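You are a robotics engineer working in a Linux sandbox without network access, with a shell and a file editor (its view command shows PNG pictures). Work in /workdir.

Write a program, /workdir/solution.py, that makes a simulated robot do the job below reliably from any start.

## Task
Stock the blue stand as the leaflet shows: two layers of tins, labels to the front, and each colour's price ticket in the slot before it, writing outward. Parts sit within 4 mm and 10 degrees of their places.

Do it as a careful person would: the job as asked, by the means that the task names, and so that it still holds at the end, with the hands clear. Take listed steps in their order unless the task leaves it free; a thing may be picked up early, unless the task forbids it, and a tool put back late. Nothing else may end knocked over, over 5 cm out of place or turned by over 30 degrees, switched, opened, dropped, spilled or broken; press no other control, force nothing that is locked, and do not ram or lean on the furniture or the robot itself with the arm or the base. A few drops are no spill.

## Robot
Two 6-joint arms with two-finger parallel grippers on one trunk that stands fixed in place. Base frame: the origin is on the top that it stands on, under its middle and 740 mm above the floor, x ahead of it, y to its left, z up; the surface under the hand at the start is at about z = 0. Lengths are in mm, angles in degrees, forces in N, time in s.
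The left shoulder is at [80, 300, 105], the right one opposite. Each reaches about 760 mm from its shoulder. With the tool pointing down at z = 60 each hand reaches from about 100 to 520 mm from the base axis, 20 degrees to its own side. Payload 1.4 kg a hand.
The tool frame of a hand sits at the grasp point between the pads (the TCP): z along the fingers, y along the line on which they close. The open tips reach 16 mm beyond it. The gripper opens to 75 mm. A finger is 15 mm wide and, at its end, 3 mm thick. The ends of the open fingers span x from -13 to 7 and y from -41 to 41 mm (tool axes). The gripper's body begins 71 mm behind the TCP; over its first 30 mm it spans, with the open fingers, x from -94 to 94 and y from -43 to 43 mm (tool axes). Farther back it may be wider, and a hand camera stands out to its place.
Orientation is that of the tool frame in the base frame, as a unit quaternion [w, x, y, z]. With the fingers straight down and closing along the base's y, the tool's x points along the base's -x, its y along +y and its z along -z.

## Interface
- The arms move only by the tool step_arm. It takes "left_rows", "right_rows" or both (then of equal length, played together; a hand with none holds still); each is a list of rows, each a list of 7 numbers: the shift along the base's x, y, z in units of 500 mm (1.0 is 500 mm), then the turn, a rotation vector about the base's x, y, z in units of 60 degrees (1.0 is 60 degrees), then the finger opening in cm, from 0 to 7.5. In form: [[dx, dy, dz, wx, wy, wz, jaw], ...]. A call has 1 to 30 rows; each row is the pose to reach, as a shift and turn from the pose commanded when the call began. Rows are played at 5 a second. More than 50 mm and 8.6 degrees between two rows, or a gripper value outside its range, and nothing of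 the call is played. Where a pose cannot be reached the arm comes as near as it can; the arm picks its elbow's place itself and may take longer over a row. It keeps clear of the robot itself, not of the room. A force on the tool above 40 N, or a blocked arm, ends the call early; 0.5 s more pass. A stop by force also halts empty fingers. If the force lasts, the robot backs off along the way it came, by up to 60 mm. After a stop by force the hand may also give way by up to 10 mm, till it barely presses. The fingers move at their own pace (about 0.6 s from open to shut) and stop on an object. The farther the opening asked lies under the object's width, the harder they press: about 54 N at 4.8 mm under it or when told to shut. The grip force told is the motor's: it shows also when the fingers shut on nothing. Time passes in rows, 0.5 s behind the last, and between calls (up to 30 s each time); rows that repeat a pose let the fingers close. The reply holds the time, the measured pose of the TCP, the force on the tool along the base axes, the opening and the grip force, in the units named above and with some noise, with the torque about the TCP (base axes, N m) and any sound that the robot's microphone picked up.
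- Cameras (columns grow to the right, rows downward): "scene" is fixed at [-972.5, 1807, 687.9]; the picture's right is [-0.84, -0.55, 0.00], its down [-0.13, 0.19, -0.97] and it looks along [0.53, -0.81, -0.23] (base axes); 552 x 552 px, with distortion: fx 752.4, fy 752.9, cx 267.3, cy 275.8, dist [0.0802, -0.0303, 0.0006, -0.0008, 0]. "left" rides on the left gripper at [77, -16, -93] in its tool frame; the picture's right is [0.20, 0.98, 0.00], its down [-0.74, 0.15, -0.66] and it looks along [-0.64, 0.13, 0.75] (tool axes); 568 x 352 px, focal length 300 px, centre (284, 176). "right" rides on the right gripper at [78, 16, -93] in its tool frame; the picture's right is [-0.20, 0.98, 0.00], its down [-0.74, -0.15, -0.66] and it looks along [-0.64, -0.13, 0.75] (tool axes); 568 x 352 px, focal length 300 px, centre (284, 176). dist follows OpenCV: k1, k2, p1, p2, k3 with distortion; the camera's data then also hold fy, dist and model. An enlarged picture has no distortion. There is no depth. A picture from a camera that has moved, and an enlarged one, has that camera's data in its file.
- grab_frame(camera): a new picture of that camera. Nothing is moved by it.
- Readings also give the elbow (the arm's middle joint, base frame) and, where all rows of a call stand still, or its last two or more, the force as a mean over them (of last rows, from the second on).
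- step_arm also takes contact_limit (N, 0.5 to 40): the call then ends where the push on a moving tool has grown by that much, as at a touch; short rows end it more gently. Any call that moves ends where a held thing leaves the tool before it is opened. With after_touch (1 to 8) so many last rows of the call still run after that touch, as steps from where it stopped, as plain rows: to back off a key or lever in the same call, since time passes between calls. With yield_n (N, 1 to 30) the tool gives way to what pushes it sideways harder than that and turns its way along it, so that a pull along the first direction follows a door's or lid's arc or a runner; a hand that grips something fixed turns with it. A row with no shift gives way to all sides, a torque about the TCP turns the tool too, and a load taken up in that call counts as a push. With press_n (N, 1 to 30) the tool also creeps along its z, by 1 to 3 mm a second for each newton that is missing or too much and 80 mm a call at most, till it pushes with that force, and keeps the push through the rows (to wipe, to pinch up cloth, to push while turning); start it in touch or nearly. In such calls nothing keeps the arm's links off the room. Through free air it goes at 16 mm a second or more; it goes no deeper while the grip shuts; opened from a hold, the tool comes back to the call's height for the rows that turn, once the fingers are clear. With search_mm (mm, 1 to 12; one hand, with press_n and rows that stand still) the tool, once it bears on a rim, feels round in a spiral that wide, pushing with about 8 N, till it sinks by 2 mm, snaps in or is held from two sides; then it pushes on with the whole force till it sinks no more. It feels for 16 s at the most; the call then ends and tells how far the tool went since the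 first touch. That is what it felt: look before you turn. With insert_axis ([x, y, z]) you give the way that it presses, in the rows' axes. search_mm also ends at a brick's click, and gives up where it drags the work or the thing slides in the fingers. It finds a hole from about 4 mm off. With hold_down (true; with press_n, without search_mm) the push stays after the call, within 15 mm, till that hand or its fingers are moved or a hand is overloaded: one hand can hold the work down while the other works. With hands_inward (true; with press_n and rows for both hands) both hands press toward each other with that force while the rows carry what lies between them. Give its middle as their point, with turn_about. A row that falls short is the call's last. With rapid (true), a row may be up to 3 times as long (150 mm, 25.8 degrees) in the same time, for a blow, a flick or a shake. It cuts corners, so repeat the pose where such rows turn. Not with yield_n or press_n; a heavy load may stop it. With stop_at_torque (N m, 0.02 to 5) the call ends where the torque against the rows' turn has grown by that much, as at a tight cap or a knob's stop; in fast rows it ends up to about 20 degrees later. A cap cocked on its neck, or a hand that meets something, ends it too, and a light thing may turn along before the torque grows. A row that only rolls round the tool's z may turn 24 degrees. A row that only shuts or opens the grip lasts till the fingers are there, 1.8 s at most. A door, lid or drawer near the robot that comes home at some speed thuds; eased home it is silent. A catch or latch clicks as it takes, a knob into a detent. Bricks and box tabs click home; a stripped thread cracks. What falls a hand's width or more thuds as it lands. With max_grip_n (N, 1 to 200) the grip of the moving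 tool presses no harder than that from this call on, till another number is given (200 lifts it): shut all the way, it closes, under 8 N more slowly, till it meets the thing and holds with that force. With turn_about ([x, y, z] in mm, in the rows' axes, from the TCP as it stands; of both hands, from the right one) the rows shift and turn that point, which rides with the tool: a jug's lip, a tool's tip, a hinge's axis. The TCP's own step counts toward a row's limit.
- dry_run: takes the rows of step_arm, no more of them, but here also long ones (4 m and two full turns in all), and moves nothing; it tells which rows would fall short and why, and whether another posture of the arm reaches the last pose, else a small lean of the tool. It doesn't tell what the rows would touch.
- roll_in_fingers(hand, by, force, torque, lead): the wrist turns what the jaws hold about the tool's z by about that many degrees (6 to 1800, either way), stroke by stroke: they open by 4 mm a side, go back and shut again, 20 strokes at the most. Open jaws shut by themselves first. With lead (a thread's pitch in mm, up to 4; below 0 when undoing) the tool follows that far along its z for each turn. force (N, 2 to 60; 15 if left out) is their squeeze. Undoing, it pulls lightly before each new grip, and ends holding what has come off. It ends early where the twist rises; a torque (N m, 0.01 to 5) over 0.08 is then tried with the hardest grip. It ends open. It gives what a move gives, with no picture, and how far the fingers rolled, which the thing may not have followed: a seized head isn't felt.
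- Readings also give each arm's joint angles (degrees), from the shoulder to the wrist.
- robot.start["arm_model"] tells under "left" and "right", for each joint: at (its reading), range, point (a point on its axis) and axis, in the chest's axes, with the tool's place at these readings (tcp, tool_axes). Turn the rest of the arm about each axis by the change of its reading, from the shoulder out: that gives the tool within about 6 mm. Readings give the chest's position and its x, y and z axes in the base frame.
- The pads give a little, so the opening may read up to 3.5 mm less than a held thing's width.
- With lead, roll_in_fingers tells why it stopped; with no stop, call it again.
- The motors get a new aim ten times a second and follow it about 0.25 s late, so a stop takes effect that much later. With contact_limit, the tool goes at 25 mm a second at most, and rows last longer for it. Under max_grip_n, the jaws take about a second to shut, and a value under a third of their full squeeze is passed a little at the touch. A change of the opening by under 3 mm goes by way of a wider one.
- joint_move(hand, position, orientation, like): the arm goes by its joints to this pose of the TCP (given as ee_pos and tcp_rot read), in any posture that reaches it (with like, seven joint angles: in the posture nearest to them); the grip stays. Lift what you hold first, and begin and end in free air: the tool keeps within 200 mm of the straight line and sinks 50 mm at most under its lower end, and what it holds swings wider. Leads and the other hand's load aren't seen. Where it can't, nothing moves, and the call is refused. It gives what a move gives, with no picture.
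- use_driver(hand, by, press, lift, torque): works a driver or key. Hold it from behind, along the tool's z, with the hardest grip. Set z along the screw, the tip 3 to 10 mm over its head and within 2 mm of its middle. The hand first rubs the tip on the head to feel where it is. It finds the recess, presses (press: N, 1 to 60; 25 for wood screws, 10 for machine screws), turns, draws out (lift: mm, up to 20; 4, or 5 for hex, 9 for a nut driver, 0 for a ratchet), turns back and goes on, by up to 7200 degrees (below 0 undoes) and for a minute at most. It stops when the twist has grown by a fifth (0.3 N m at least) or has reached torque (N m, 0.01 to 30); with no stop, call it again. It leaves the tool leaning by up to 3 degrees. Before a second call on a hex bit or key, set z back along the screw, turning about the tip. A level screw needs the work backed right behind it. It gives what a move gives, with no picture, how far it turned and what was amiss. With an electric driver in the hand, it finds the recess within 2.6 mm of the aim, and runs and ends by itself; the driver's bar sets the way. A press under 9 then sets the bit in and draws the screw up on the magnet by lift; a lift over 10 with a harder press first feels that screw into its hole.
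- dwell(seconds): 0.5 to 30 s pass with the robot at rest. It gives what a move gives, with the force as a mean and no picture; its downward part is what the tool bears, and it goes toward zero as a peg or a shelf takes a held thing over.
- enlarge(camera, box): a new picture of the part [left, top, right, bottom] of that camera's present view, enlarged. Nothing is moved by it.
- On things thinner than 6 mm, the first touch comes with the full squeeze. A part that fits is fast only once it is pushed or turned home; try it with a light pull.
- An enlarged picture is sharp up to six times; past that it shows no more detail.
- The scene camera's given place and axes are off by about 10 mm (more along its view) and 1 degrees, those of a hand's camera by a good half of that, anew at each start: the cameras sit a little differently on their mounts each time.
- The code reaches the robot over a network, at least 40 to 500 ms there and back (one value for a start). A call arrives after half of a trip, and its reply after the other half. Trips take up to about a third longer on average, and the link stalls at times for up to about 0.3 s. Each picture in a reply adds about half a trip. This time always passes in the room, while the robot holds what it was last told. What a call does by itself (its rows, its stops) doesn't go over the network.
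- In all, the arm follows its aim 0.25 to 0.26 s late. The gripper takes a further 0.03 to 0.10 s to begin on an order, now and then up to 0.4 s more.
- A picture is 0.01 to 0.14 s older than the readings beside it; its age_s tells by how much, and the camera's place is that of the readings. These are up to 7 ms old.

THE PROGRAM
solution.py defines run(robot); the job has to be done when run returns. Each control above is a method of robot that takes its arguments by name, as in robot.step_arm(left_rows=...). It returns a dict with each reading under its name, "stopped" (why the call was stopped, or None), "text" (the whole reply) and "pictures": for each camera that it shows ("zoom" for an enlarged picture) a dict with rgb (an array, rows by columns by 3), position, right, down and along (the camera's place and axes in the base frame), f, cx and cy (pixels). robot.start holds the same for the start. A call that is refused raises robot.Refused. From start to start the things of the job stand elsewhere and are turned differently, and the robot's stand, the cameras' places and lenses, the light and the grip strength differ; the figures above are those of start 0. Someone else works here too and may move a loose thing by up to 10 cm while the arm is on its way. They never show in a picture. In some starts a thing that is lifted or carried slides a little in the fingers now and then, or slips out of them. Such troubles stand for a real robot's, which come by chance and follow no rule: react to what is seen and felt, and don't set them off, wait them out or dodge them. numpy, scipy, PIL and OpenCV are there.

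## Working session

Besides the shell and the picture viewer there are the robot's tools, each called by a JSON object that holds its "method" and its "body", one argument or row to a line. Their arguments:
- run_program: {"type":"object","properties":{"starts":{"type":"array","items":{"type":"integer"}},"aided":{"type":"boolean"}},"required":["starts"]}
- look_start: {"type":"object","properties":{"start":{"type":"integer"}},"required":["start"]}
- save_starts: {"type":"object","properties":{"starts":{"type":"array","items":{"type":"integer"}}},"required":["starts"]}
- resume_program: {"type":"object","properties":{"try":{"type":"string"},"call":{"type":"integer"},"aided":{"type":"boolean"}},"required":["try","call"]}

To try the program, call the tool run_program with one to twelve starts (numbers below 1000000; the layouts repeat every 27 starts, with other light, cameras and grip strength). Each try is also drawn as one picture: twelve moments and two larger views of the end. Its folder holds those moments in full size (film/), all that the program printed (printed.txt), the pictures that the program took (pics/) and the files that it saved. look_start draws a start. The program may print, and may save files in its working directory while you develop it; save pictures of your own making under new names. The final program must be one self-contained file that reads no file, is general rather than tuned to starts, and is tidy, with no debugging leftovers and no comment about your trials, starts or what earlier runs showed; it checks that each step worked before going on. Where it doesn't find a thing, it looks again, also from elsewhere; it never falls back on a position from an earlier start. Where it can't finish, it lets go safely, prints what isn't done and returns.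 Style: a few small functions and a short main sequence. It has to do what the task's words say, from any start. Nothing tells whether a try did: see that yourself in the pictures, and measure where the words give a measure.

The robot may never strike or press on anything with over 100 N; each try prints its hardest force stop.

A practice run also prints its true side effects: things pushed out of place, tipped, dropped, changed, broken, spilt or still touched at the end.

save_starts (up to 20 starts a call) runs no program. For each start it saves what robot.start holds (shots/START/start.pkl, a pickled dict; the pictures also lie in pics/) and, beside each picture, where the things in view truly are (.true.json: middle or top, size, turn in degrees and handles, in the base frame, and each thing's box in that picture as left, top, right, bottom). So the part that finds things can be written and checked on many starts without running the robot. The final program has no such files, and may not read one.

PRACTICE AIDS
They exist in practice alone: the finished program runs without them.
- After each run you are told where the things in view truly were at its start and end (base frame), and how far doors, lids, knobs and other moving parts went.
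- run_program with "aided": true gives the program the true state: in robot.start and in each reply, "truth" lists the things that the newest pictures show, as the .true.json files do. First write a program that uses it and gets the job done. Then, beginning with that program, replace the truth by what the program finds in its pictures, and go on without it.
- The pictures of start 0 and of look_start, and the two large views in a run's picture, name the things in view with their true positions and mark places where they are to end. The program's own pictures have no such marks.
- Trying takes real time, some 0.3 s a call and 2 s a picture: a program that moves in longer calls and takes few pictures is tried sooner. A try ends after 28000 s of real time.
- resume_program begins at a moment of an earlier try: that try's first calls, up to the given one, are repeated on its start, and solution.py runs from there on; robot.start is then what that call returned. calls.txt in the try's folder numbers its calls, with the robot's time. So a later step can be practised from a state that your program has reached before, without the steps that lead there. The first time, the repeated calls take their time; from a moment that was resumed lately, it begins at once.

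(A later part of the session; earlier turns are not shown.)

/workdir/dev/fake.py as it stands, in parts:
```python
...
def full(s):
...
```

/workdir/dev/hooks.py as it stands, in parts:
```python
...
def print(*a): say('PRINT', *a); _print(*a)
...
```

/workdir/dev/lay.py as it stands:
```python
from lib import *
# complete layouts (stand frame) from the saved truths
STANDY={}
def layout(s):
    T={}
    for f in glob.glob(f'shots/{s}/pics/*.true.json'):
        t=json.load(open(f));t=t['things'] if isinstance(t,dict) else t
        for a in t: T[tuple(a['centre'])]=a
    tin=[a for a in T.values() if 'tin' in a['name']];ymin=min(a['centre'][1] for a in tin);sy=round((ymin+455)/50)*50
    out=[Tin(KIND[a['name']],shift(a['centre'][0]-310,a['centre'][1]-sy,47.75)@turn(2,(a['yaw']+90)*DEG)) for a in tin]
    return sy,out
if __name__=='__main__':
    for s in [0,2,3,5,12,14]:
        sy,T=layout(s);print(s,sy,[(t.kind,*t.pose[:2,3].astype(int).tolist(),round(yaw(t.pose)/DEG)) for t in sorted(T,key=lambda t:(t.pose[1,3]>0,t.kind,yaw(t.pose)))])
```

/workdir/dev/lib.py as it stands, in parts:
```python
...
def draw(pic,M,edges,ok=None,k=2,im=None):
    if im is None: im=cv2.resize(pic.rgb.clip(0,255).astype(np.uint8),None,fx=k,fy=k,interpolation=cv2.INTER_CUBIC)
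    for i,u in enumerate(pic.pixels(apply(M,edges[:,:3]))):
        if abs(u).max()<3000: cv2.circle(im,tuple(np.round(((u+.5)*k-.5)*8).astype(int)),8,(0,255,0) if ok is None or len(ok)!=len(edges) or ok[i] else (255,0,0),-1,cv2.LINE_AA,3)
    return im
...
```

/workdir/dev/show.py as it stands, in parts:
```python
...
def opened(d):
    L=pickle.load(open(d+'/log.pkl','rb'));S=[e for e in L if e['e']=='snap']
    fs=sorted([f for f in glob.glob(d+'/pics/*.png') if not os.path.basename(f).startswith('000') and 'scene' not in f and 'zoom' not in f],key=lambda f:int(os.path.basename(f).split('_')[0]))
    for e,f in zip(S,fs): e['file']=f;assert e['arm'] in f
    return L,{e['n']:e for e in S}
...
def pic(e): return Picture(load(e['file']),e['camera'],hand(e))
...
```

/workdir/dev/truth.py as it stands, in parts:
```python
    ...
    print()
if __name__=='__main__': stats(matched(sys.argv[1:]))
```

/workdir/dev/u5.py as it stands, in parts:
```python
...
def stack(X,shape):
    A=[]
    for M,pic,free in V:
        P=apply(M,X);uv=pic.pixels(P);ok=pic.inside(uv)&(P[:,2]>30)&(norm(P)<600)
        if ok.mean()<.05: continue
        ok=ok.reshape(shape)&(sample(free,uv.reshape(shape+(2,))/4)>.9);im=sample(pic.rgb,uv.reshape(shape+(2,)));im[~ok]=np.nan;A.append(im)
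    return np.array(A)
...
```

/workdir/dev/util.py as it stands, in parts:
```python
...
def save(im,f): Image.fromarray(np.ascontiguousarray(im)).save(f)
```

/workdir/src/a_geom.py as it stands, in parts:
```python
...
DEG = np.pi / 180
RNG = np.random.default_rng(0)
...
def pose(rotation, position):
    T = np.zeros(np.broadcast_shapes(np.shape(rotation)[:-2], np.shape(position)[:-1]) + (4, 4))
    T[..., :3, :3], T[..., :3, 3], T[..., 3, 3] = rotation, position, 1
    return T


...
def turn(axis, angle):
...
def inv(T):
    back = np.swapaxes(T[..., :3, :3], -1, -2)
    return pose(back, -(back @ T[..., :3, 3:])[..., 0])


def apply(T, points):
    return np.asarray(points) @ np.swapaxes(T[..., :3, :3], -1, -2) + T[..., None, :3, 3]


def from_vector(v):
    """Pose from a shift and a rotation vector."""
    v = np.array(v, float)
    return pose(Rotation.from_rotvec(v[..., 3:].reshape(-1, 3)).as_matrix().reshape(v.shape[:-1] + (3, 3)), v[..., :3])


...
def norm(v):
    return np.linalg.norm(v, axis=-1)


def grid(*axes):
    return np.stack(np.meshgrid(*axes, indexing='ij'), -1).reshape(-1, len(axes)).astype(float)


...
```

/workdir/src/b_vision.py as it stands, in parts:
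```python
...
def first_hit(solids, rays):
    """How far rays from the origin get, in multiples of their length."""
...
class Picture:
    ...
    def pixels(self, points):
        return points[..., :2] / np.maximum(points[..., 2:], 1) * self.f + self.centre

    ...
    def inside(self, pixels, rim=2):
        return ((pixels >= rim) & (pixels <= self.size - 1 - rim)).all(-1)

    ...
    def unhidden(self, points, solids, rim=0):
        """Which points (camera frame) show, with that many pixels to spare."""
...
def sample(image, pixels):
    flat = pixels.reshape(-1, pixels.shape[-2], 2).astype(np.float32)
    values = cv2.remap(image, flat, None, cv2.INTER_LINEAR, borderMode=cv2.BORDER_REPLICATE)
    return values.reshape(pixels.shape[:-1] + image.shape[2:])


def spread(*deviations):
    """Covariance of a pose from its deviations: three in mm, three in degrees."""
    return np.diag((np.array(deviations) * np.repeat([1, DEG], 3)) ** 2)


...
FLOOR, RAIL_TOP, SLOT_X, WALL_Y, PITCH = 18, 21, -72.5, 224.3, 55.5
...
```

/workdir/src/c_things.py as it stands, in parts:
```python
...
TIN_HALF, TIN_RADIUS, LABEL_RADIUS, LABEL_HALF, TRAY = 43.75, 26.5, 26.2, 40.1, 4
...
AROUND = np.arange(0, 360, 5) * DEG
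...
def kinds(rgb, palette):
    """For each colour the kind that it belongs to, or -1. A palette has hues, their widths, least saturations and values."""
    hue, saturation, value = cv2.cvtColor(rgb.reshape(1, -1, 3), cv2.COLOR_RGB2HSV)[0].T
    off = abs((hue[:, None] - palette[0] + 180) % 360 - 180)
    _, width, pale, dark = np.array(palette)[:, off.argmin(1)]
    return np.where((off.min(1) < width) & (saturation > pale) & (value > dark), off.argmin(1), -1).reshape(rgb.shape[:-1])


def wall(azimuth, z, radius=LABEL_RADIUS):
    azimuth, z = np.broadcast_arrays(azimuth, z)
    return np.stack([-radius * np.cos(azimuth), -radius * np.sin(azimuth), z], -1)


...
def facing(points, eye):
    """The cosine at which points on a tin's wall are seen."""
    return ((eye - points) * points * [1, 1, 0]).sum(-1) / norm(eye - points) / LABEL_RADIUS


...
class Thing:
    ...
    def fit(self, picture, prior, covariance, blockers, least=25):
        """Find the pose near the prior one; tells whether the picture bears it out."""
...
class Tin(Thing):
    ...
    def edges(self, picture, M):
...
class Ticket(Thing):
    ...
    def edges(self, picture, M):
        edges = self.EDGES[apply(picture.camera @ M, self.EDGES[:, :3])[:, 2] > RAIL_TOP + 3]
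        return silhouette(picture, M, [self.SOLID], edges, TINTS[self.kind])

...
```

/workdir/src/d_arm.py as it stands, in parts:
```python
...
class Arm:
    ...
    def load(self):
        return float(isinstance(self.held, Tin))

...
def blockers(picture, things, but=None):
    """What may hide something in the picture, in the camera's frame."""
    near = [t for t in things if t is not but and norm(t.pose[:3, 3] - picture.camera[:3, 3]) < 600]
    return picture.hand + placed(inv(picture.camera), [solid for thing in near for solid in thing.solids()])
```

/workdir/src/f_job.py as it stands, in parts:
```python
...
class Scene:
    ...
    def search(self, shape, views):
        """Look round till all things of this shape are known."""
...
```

View /workdir/dev/b.png

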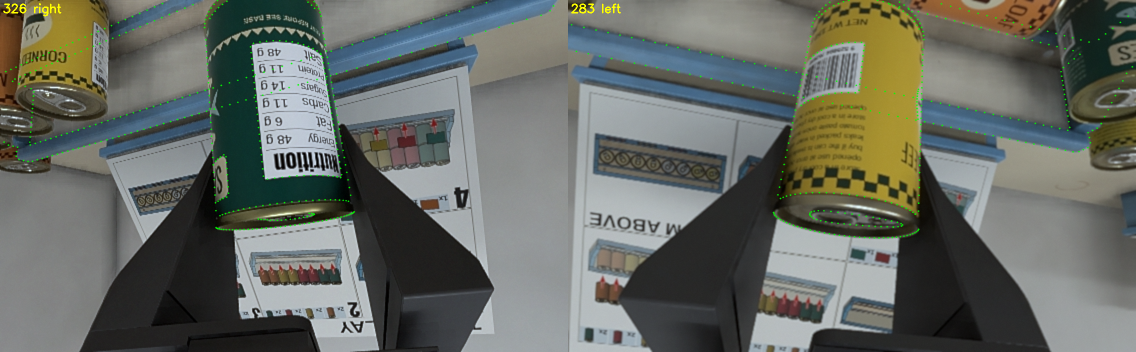

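```bash
cd /workdir && export OMP_NUM_THREADS=1 PYTHONPATH=$PYTHONPATH:dev; python3 - <<'EOF'
import pickle,cv2,numpy as np
t,l=pickle.load(open('/workdir/dev/tex.pkl','rb'));t=np.array(t);print(t.shape,t.max())
cv2.imwrite('/workdir/dev/b.png',cv2.resize(np.vstack([np.hstack(t[:2]),np.hstack(t[2:])]).clip(0,255).astype(np.uint8)[...,::-1],None,fx=1.6,fy=1.6))
EOF
cat > dev/f2.py <<'EOF'
from truth import *
from lay import layout
cases=[]
for d,specs in (('runs/019_start133',[(0,(34,-439,31),88,3300),(1,(-15,-273,52),317,480),(1,(-48,-300,31),484,3300)]),('runs/019_start109',[(3,(0,120,45),180,345)])):
    L,S=opened(d)
    for j,(k,c,a,b) in enumerate(specs):
        ok=[]
        for n,e in S.items():
            if a<n<b and e['held'] is None:
                p=apply(inv(e['camera']),[c])[0];u=p[:2]/p[2]*300+[284,176]
                if p[2]>50 and norm(p)<380 and 30<u[0]<538 and 30<u[1]<322: ok.append(n)
        print(d,k,c,len(ok),ok[:30])
        pick=ok if len(ok)<30 else ok[:14]+ok[14::max(1,len(ok)//16)]
        cases+=[(d,k,c,S[n]) for n in pick]
pickle.dump(cases,open('dev/fallen.pkl','wb'));print(len(cases))
ims=[cv2.resize(pic(e).rgb.clip(0,255).astype(np.uint8),None,fx=.6,fy=.6,interpolation=cv2.INTER_AREA) for d,k,c,e in cases[::3]][:25];ims+=[0*ims[0]]*(-len(ims)%5)
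save(np.vstack([np.hstack(ims[i:i+5]) for i in range(0,len(ims),5)]),'dev/a.png')
EOF
python3 dev/f2.py
```

```text
(4, 184, 360, 3) 224.25
runs/019_start133 0 (34, -439, 31) 293 [90, 95, 99, 106, 109, 122, 132, 153, 156, 158, 161, 182, 219, 255, 262, 266, 319, 326, 330, 333, 335, 362, 382, 385, 387, 390, 466, 468, 470, 474]
runs/019_start133 1 (-15, -273, 52) 18 [319, 321, 323, 330, 333, 337, 355, 362, 382, 385, 409, 416, 447, 461, 466, 470, 474, 479]
runs/019_start133 1 (-48, -300, 31) 301 [539, 579, 582, 601, 603, 605, 633, 640, 643, 645, 647, 649, 651, 676, 678, 681, 683, 686, 706, 714, 719, 722, 724, 747, 761, 770, 774, 777, 796, 803]
runs/019_start109 3 (0, 120, 45) 10 [183, 188, 190, 195, 211, 218, 258, 276, 297, 317]
88
```

View /workdir/dev/b.png

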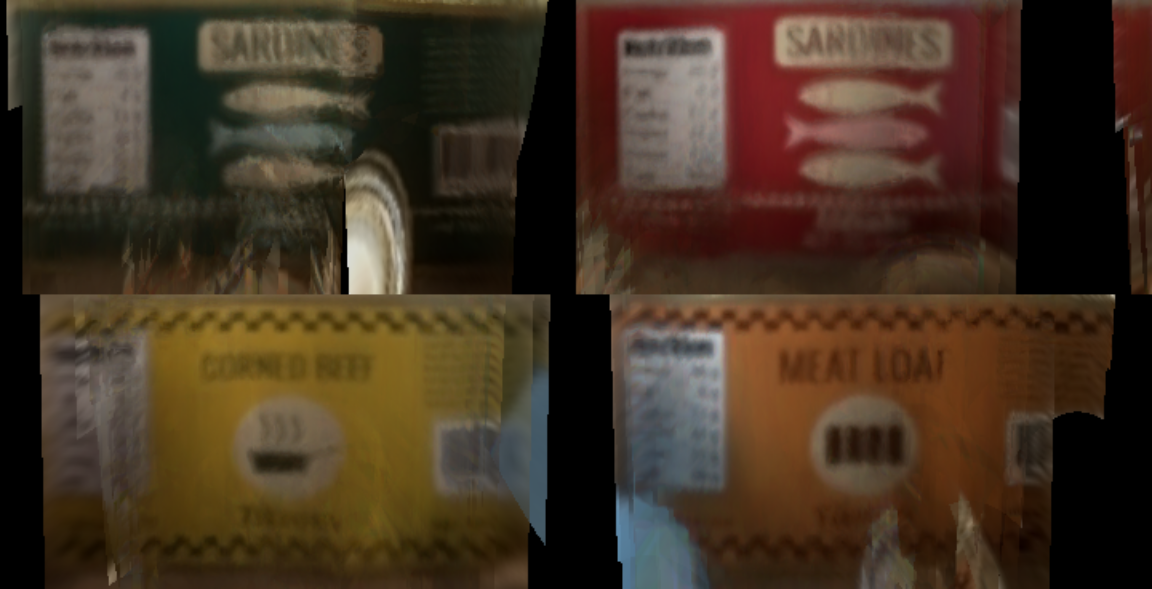

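View /workdir/dev/a.png

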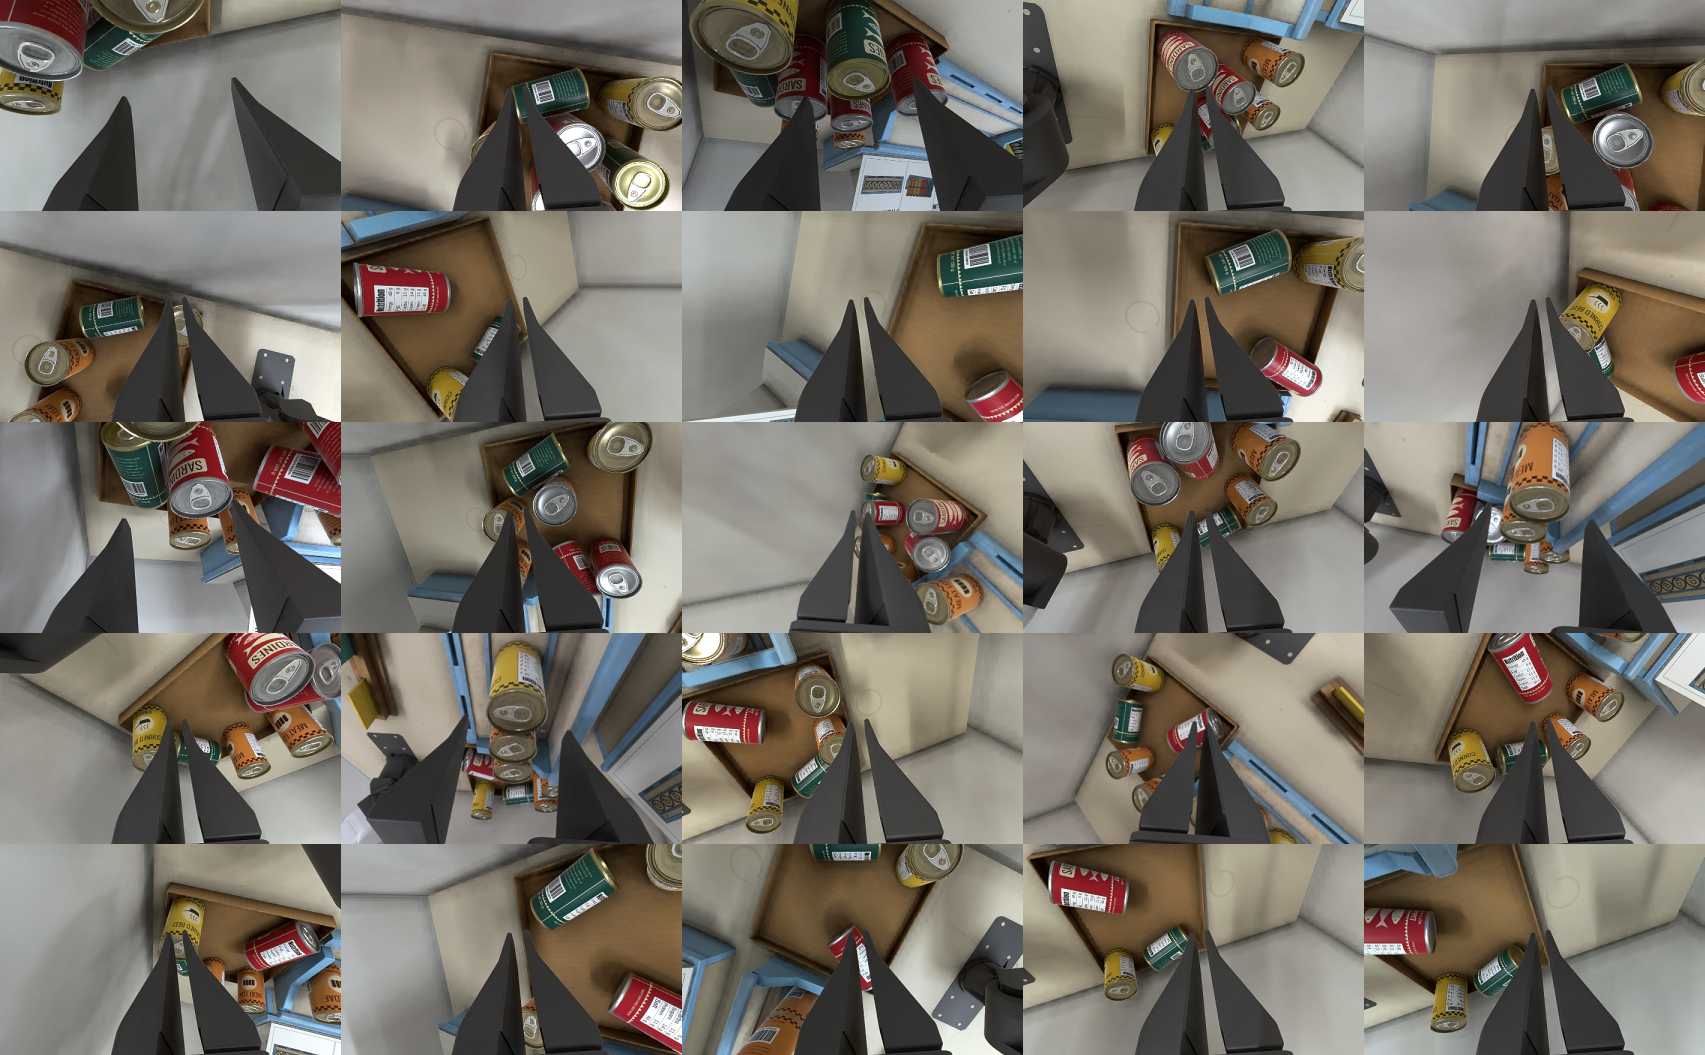

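```bash
cd /workdir && export OMP_NUM_THREADS=1 PYTHONPATH=$PYTHONPATH:dev; cat > dev/f3.py <<'EOF'
from truth import *
ims=[]
for d in sorted(glob.glob('runs/019_*')):
    L,S=opened(d);c=[e for e in S.values() if e['held'] is None and abs(e['camera'][1,3])>300 and 230<e['camera'][2,3]<330 and e['camera'][2,2]<-.85 and e['n']>30]
    for e in c[:1]+c[-1:]:
        p=pic(e);k=kinds(cv2.GaussianBlur(p.rgb,(0,0),.7),Tin.PALETTE);col=np.array([(0,200,0),(255,0,0),(255,255,0),(255,130,0),(60,60,60)],np.uint8)[k]
        ims.append(cv2.resize(np.hstack([p.rgb.clip(0,255).astype(np.uint8),col]),None,fx=.5,fy=.5,interpolation=cv2.INTER_AREA))
ims+=[0*ims[0]]*(-len(ims)%3);save(np.vstack([np.hstack(ims[i:i+3]) for i in range(0,len(ims),3)]),'dev/a.png')
EOF
python3 dev/f3.py
```

```text
(no output)
```

View /workdir/dev/a.png

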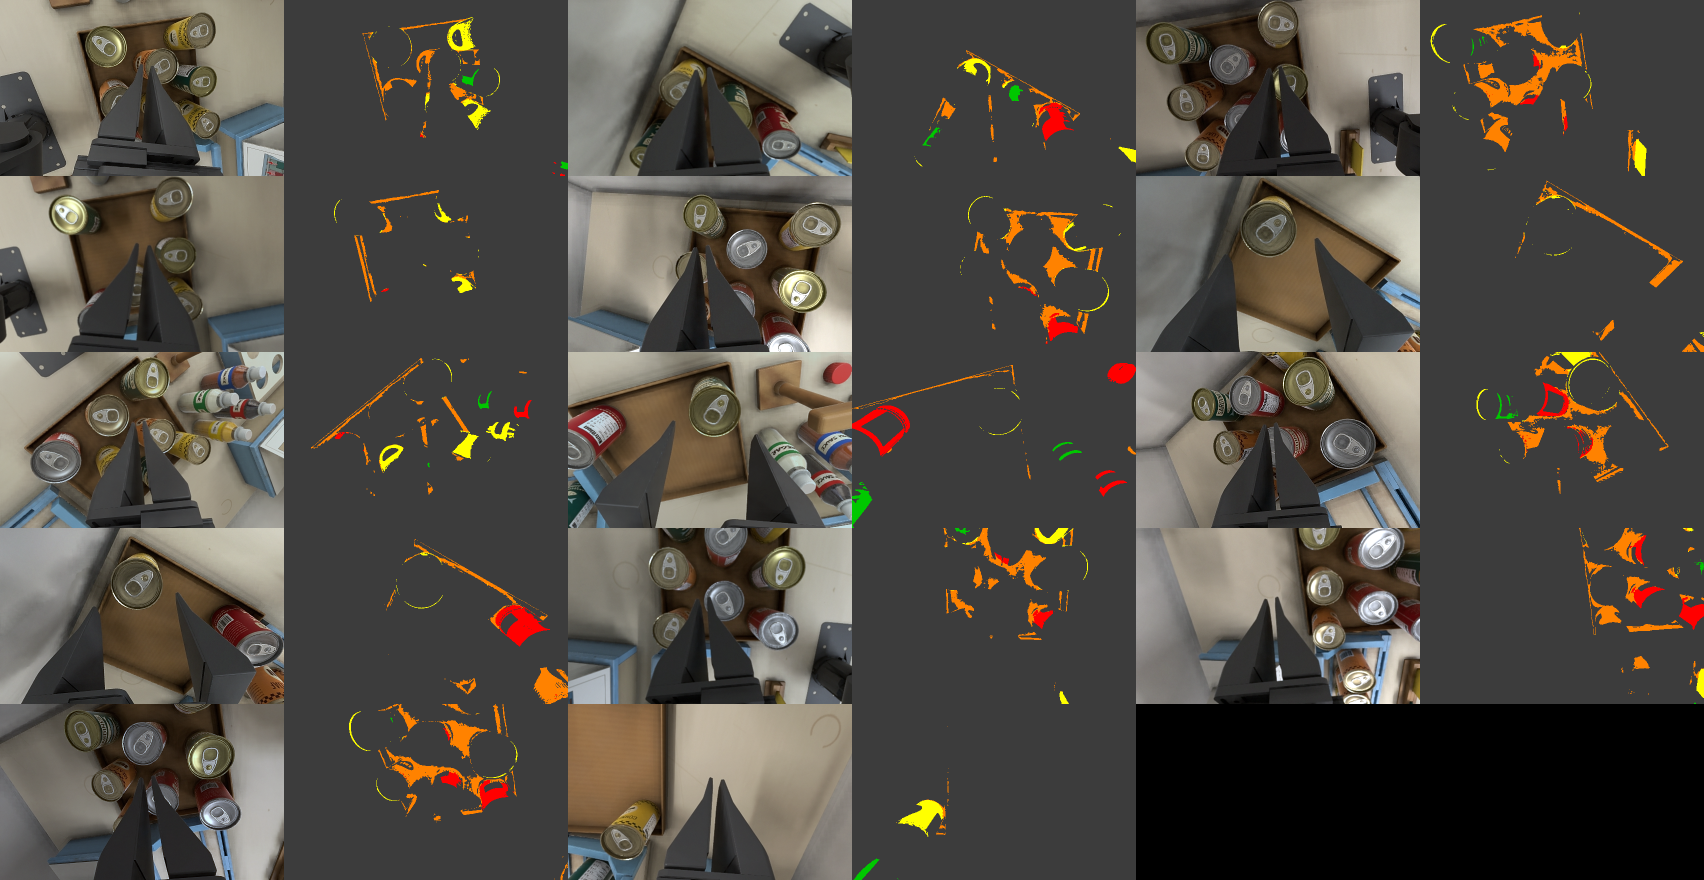

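```bash
cd /workdir && export OMP_NUM_THREADS=1 PYTHONPATH=$PYTHONPATH:dev; cat > dev/f4.py <<'EOF'
from truth import *
np.set_printoptions(precision=2,suppress=True,linewidth=200)
A={k:[] for k in range(6)}
for d in sorted(glob.glob('runs/019_*')):
    L,S=opened(d);E=[e for e in S.values() if 30<e['n']<700][::4]
    for e in E:
        p=pic(e);th=[globals()[s](k,T) for s,k,T in e['things']];im=cv2.GaussianBlur(p.rgb,(0,0),1)
        for t in th:
            if isinstance(t,Tin) and abs(t.pose[2,3]-47.75)<3 and norm((t.pose-p.camera)[:3,3])<330:
                M=inv(p.camera)@t.pose;w=wall(*grid(np.array([-34,-31,31,34,78,-78])/26.2,np.arange(-12,31,6)).T);z=w[:,2];ok=facing(w,inv(M)[:3,3])>.35
                P=apply(M,w[ok]);u=p.unhidden(P,blockers(p,th,t),3) if ok.any() else []
                if np.any(u): A[t.kind].append(np.c_[sample(im,p.pixels(P[u])),z[ok][u]])
        ts=np.array([t.pose[:3,3] for t in th if isinstance(t,Tin) and t.pose[2,3]<52 and t.pose[1,3]*e['camera'][1,3]>0])
        if len(ts)>=3 and e['n']>110:
            w=RNG.dirichlet([.6]*len(ts),20)@ts;w[:,2]=4;P=apply(inv(p.camera),w);u=p.unhidden(P,blockers(p,th),4)&(norm(P)<380)
            if u.any(): A[4].append(np.c_[sample(im,p.pixels(P[u])),np.zeros(u.sum())])
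A={k:np.vstack(v) for k,v in A.items() if v};pickle.dump(A,open('dev/cols.pkl','wb'))
for k,v in A.items():
    h=cv2.cvtColor(v[None,:,:3].astype(np.float32),cv2.COLOR_RGB2HSV)[0];h[:,0]=(h[:,0]+60)%360-60
    print(k,len(v),*[np.percentile(h[:,i],[3,10,25,50,75,90,97]) for i in range(3)],sep='\n   ')
EOF
python3 dev/f4.py
```

```text
0
   287
   [ 44.45 101.27 144.29 157.51 161.85 165.24 167.76]
   [0.15 0.25 0.43 0.56 0.65 0.72 0.77]
   [16.39 26.24 33.43 41.04 50.57 58.41 68.6 ]
1
   976
   [-8.25 -6.72 -4.97 -2.55  0.18  3.84 18.32]
   [0.53 0.67 0.75 0.79 0.83 0.88 0.91]
   [ 48.58  61.99  74.87  86.63 102.19 128.5  143.63]
2
   986
   [ 43.59  44.78  45.65  46.79  47.97  49.24 199.92]
   [0.31 0.67 0.72 0.75 0.77 0.8  0.84]
   [ 66.87  80.81  96.72 116.78 140.65 156.29 182.83]
3
   713
   [24.52 25.78 26.41 27.17 27.87 28.64 30.14]
   [0.51 0.61 0.66 0.71 0.75 0.79 0.82]
   [ 64.42  71.59  79.65  94.44 118.48 140.04 153.74]
4
   281
   [ 26.66  29.78  30.93  32.14  33.09  33.84 124.63]
   [0.28 0.46 0.49 0.52 0.56 0.62 0.69]
   [ 40.5   49.41  60.44  77.15 101.07 120.76 134.71]
```

```bash
cd /workdir && export OMP_NUM_THREADS=1 PYTHONPATH=$PYTHONPATH:dev; cp -r src old/src_019; cat > dev/f5.py <<'EOF'
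from truth import *
import sys
Tin.PALETTE = [150, 2, 46, 27], [30] * 4, [.25, .55, .62, .62], [20, 25, 45, 50]
BOXES=[(-70.7, -40, -18, 32), (41.9, 70, -18, 4.2)]
PALE=[BOXES+[(-25.6, 25.6, 19.7, 34.7), (-18, 18, -16, 14)]]*2+[BOXES+[(-14,14,-18,10)]]*2
PROBES=np.vstack([np.c_[wall(*grid(np.arange(-75,76,25)*DEG,np.linspace(-36,36,9)).T),[1/63]*63],
  np.c_[grid([-4],[-32,32],np.linspace(-36,36,7)),[-.04]*14],np.c_[wall(*grid(np.arange(-60,61,30)*DEG,[-46,46]).T),[-.035]*10]])
DBG={}
def find_tin(picture,kind,things):
    own=kinds(cv2.GaussianBlur(picture.rgb,(0,0),1),Tin.PALETTE)==kind
    coarse=grid(*(np.arange(1.5,n,4) for n in picture.size[::-1]))[:,::-1].reshape(*picture.size[::-1]//4,2)
    open_=np.kron(np.isinf(first_hit(blockers(picture,[t for t in things if t.kind==kind]),picture.rays(coarse))),np.ones((4,4)))
    evidence=np.float32((own-.25)*open_)
    pixels=np.argwhere(cv2.blur(evidence,(7,7))>.55)[:,::-1]
    if len(pixels)<100: return None
    n=6000
    rays=picture.rays(RNG.choice(pixels,n).astype(float))@picture.camera[:3,:3].T
    axes=RNG.normal(size=(n,3))*np.c_[np.ones((n,2)),RNG.choice([0,1],n)];axes/=norm(axes)[:,None]
    z=RNG.choice([TRAY,TRAY,FLOOR,100],n)+TIN_RADIUS*norm(axes[:,:2])+TIN_HALF*abs(axes[:,2])
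    middles=picture.camera[:3,3]+rays*((z+15-picture.camera[2,3])/np.minimum(rays[:,2],-.01))[:,None]+RNG.normal(0,17,(n,3));middles[:,2]=z
    sides=np.cross(axes,middles-picture.camera[:3,3]);sides/=norm(sides)[:,None]
    Ms=inv(picture.camera)@pose(np.stack([np.cross(sides,axes),sides,axes],-1),middles)
    Ms=Ms[(norm(Ms[:,:3,3])<400)&(Ms[:,2,3]>60)&(abs(middles[:,1])<560)]
    if not len(Ms): return None
    def cover(Ms,blur):
        at=picture.pixels(apply(Ms,PROBES[:,:3]));eye=inv(Ms)[:,:3,3]
        return sample(cv2.GaussianBlur(evidence,(0,0),blur),at)*picture.inside(at)@PROBES[:,3]*(-eye[:,0]/norm(eye))
    s=cover(Ms,3);M0=Ms[s.argmax()]
    M=M0@from_vector(search(lambda moves,blur,mean:cover(M0@from_vector(moves),blur),spread(8,7,8,14,14,3),np.geomspace(4,1.5,7),200))
    DBG.update(s0=s.max(),s1=cover(M[None],1.5)[0],M0=M0,M1=M)
    ra=grid(AROUND-np.pi,np.arange(-30,34,3))
    pale=np.any([(l<ra[:,0]*LABEL_RADIUS)&(ra[:,0]*LABEL_RADIUS<r)&(lo<ra[:,1])&(ra[:,1]<hi) for l,r,lo,hi in PALE[kind]],0)
    Ms=np.vstack(M@turn(0,np.array([[0],[np.pi]]))@turn(2,AROUND));P=wall(*ra.T)
    w=(facing(P,inv(Ms)[:,None,:3,3])-.2).clip(0)
    at=picture.pixels(apply(Ms,P));w=w*picture.inside(at)*sample(np.float32(open_),at)
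    v=sample(cv2.GaussianBlur(np.float32(own),(0,0),1.5),at)
    mean=lambda a:(a*w).sum(1)/(w.sum(1)+1e-9)
    c=mean(v)*mean(pale*1.)-mean(v*pale);c/=np.sqrt(mean(pale*1.)*(1-mean(pale*1.))+.02)
    DBG.update(c=c.reshape(2,-1).max(1))
    res=[]
    for f in range(2):
        tin=Tin(kind,picture.camera@Ms[f*72+c[f*72:f*72+72].argmax()])
        ok=tin.fit(picture,tin.pose,spread(5,5,4,5,5,7),blockers(picture,things),50);res.append((Q[-1][1]*ok,Q[-1][0],tin))
    DBG['q']=[(round(a,2),int(b)) for a,b,_ in res]
    best=max(res,key=lambda r:r[0])
    return best[2] if best[0] else None
if __name__=='__main__':
  np.set_printoptions(precision=2,suppress=True,linewidth=200)
  cases=pickle.load(open('dev/fallen.pkl','rb'));ims=[]
  for d,k,c,e in cases[int(sys.argv[1])::int(sys.argv[2])]:
    p=pic(e);th=[globals()[s](kk,T) for s,kk,T in e['things'] if not (kk==k and norm(T[:2,3]-c[:2])<60)];DBG.clear();t0=time.time()
    t=find_tin(p,k,th)
    print(e['n'],k,'%.1fs'%(time.time()-t0),'s %.2f %.2f'%(DBG.get('s0',0),DBG.get('s1',0)),DBG.get('c'),DBG.get('q'),*((t.pose[:3,3]-c,t.pose[:3,2],t.pose[:3,0]) if t else ('-',)))
    im=cv2.resize(p.rgb.clip(0,255).astype(np.uint8),None,fx=2,fy=2)
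    if 'M1' in DBG:
        M=inv(p.camera)@t.pose if t else DBG['M1'];E=Tin(k,0).edges(p,M);draw(p,M,E,np.full(len(E),bool(t)),2,im)
    cv2.putText(im,str(e['n']),(5,45),0,1.5,(255,255,0),3);ims.append(cv2.resize(im,None,fx=.33,fy=.33,interpolation=cv2.INTER_AREA))
  ims+=[0*ims[0]]*(-len(ims)%5);save(np.vstack([np.hstack(ims[i:i+5]) for i in range(0,len(ims),5)]),'dev/a.png')
EOF
python3 dev/f5.py 0 3
```

```text
90 0 0.7s s 0.23 0.34 [0.16 0.15] [(np.float64(0.0), 13), (np.float64(0.0), 12)] -
106 0 0.7s s 0.34 0.43 [0.28 0.17] [(np.float64(0.68), 108), (np.float64(0.0), 68)] [-1.3   0.68  0.34] [-0.91 -0.42 -0.02] [-0.23  0.47  0.85]
132 0 0.6s s 0.13 0.22 [0.15 0.16] [(np.float64(0.0), 11), (np.float64(0.0), 8)] -
158 0 0.1s s 0.00 0.00 None None -
219 0 0.7s s 0.43 0.51 [0.2  0.25] [(np.float64(0.0), 84), (np.float64(0.58), 113)] [  2.22  -1.63 -14.49] [-0.9  -0.43 -0.03] [-0.28  0.54  0.79]
598 0 0.7s s 0.43 0.57 [0.24 0.22] [(np.float64(0.0), 120), (np.float64(0.0), 115)] -
1187 0 0.1s s 0.00 0.00 None None -
1790 0 0.7s s 0.41 0.49 [0.22 0.24] [(np.float64(0.54), 91), (np.float64(0.72), 126)] [ 3.41 -2.45 -8.42] [-0.9  -0.44 -0.06] [-0.26  0.42  0.87]
2288 0 0.8s s 0.36 0.53 [0.24 0.12] [(np.float64(0.54), 133), (np.float64(0.56), 150)] [ 0.16 -2.18  0.96] [0.91 0.42 0.02] [-0.42  0.91 -0.06]
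2819 0 0.7s s 0.07 0.08 [0.12 0.11] [(np.float64(0.0), 31), (np.float64(0.0), 25)] -
319 1 0.7s s 0.36 0.55 [0.27 0.21] [(np.float64(0.92), 163), (np.float64(0.59), 118)] [ 0.97  0.97 -0.8 ] [-0.42  0.67  0.61] [ 0.16 -0.61  0.78]
330 1 0.7s s 0.30 0.40 [0.11 0.15] [(np.float64(0.0), 53), (np.float64(0.0), 76)] -
355 1 0.8s s 0.10 0.13 [0.04 0.04] [(np.float64(0.0), 54), (np.float64(0.0), 51)] -
385 1 0.8s s 0.12 0.19 [0.11 0.1 ] [(np.float64(0.0), 50), (np.float64(0.0), 50)] -
447 1 0.7s s 0.22 0.31 [0.27 0.19] [(np.float64(0.0), 65), (np.float64(0.0), 78)] -
470 1 0.7s s 0.21 0.27 [0.27 0.1 ] [(np.float64(0.0), 32), (np.float64(0.0), 40)] -
539 1 0.7s s 0.14 0.20 [0.07 0.04] [(np.float64(0.0), 44), (np.float64(0.0), 57)] -
601 1 0.8s s 0.32 0.46 [0.2  0.34] [(np.float64(0.66), 153), (np.float64(0.82), 197)] [-2.08  0.   -3.7 ] [-0.87  0.49  0.03] [-0.47 -0.86  0.18]
633 1 0.7s s 0.15 0.22 [0.04 0.18] [(np.float64(0.0), 36), (np.float64(0.0), 42)] -
645 1 0.8s s 0.35 0.57 [0.32 0.18] [(np.float64(0.52), 133), (np.float64(0.58), 130)] [ 12.43  -2.78 -21.13] [ 0.87 -0.47  0.12] [0.24 0.63 0.73]
651 1 0.8s s 0.30 0.48 [0.17 0.33] [(np.float64(0.67), 166), (np.float64(0.67), 201)] [ 8.71  4.66 -5.8 ] [ 0.85 -0.52  0.05] [-0.52 -0.84  0.13]
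845 1 0.7s s 0.28 0.40 [0.24 0.28] [(np.float64(0.68), 88), (np.float64(0.74), 102)] [-2.95  0.4   0.68] [-0.9   0.43  0.06] [-0.42 -0.89  0.19]
1307 1 0.7s s 0.15 0.21 [0.25 0.16] [(np.float64(0.0), 40), (np.float64(0.0), 42)] -
1805 1 0.8s s 0.41 0.50 [0.35 0.21] [(np.float64(0.88), 217), (np.float64(0.65), 157)] [-0.24 -0.31 -0.14] [-0.88  0.47 -0.  ] [-0.46 -0.87  0.18]
2301 1 0.8s s 0.27 0.35 [0.12 0.03] [(np.float64(0.0), 47), (np.float64(0.0), 46)] -
2766 1 0.7s s 0.23 0.34 [0.18 0.32] [(np.float64(0.54), 69), (np.float64(0.61), 80)] [2.66 7.58 5.87] [-0.89  0.45  0.04] [-0.42 -0.8  -0.43]
183 3 0.7s s 0.28 0.38 [0.26 0.25] [(np.float64(0.75), 132), (np.float64(0.0), 58)] [ -9.93 -24.07  -3.69] [-0.11  0.99 -0.  ] [ 0.54  0.06 -0.84]
195 3 0.7s s 0.31 0.43 [0.32 0.23] [(np.float64(0.0), 76), (np.float64(0.62), 98)] [-15.58 -15.89 -17.78] [-0.02  0.99  0.14] [ 0.53  0.13 -0.84]
258 3 0.7s s 0.28 0.43 [0.31 0.26] [(np.float64(0.0), 45), (np.float64(0.0), 45)] -
317 3 0.1s s 0.00 0.00 None None -
```

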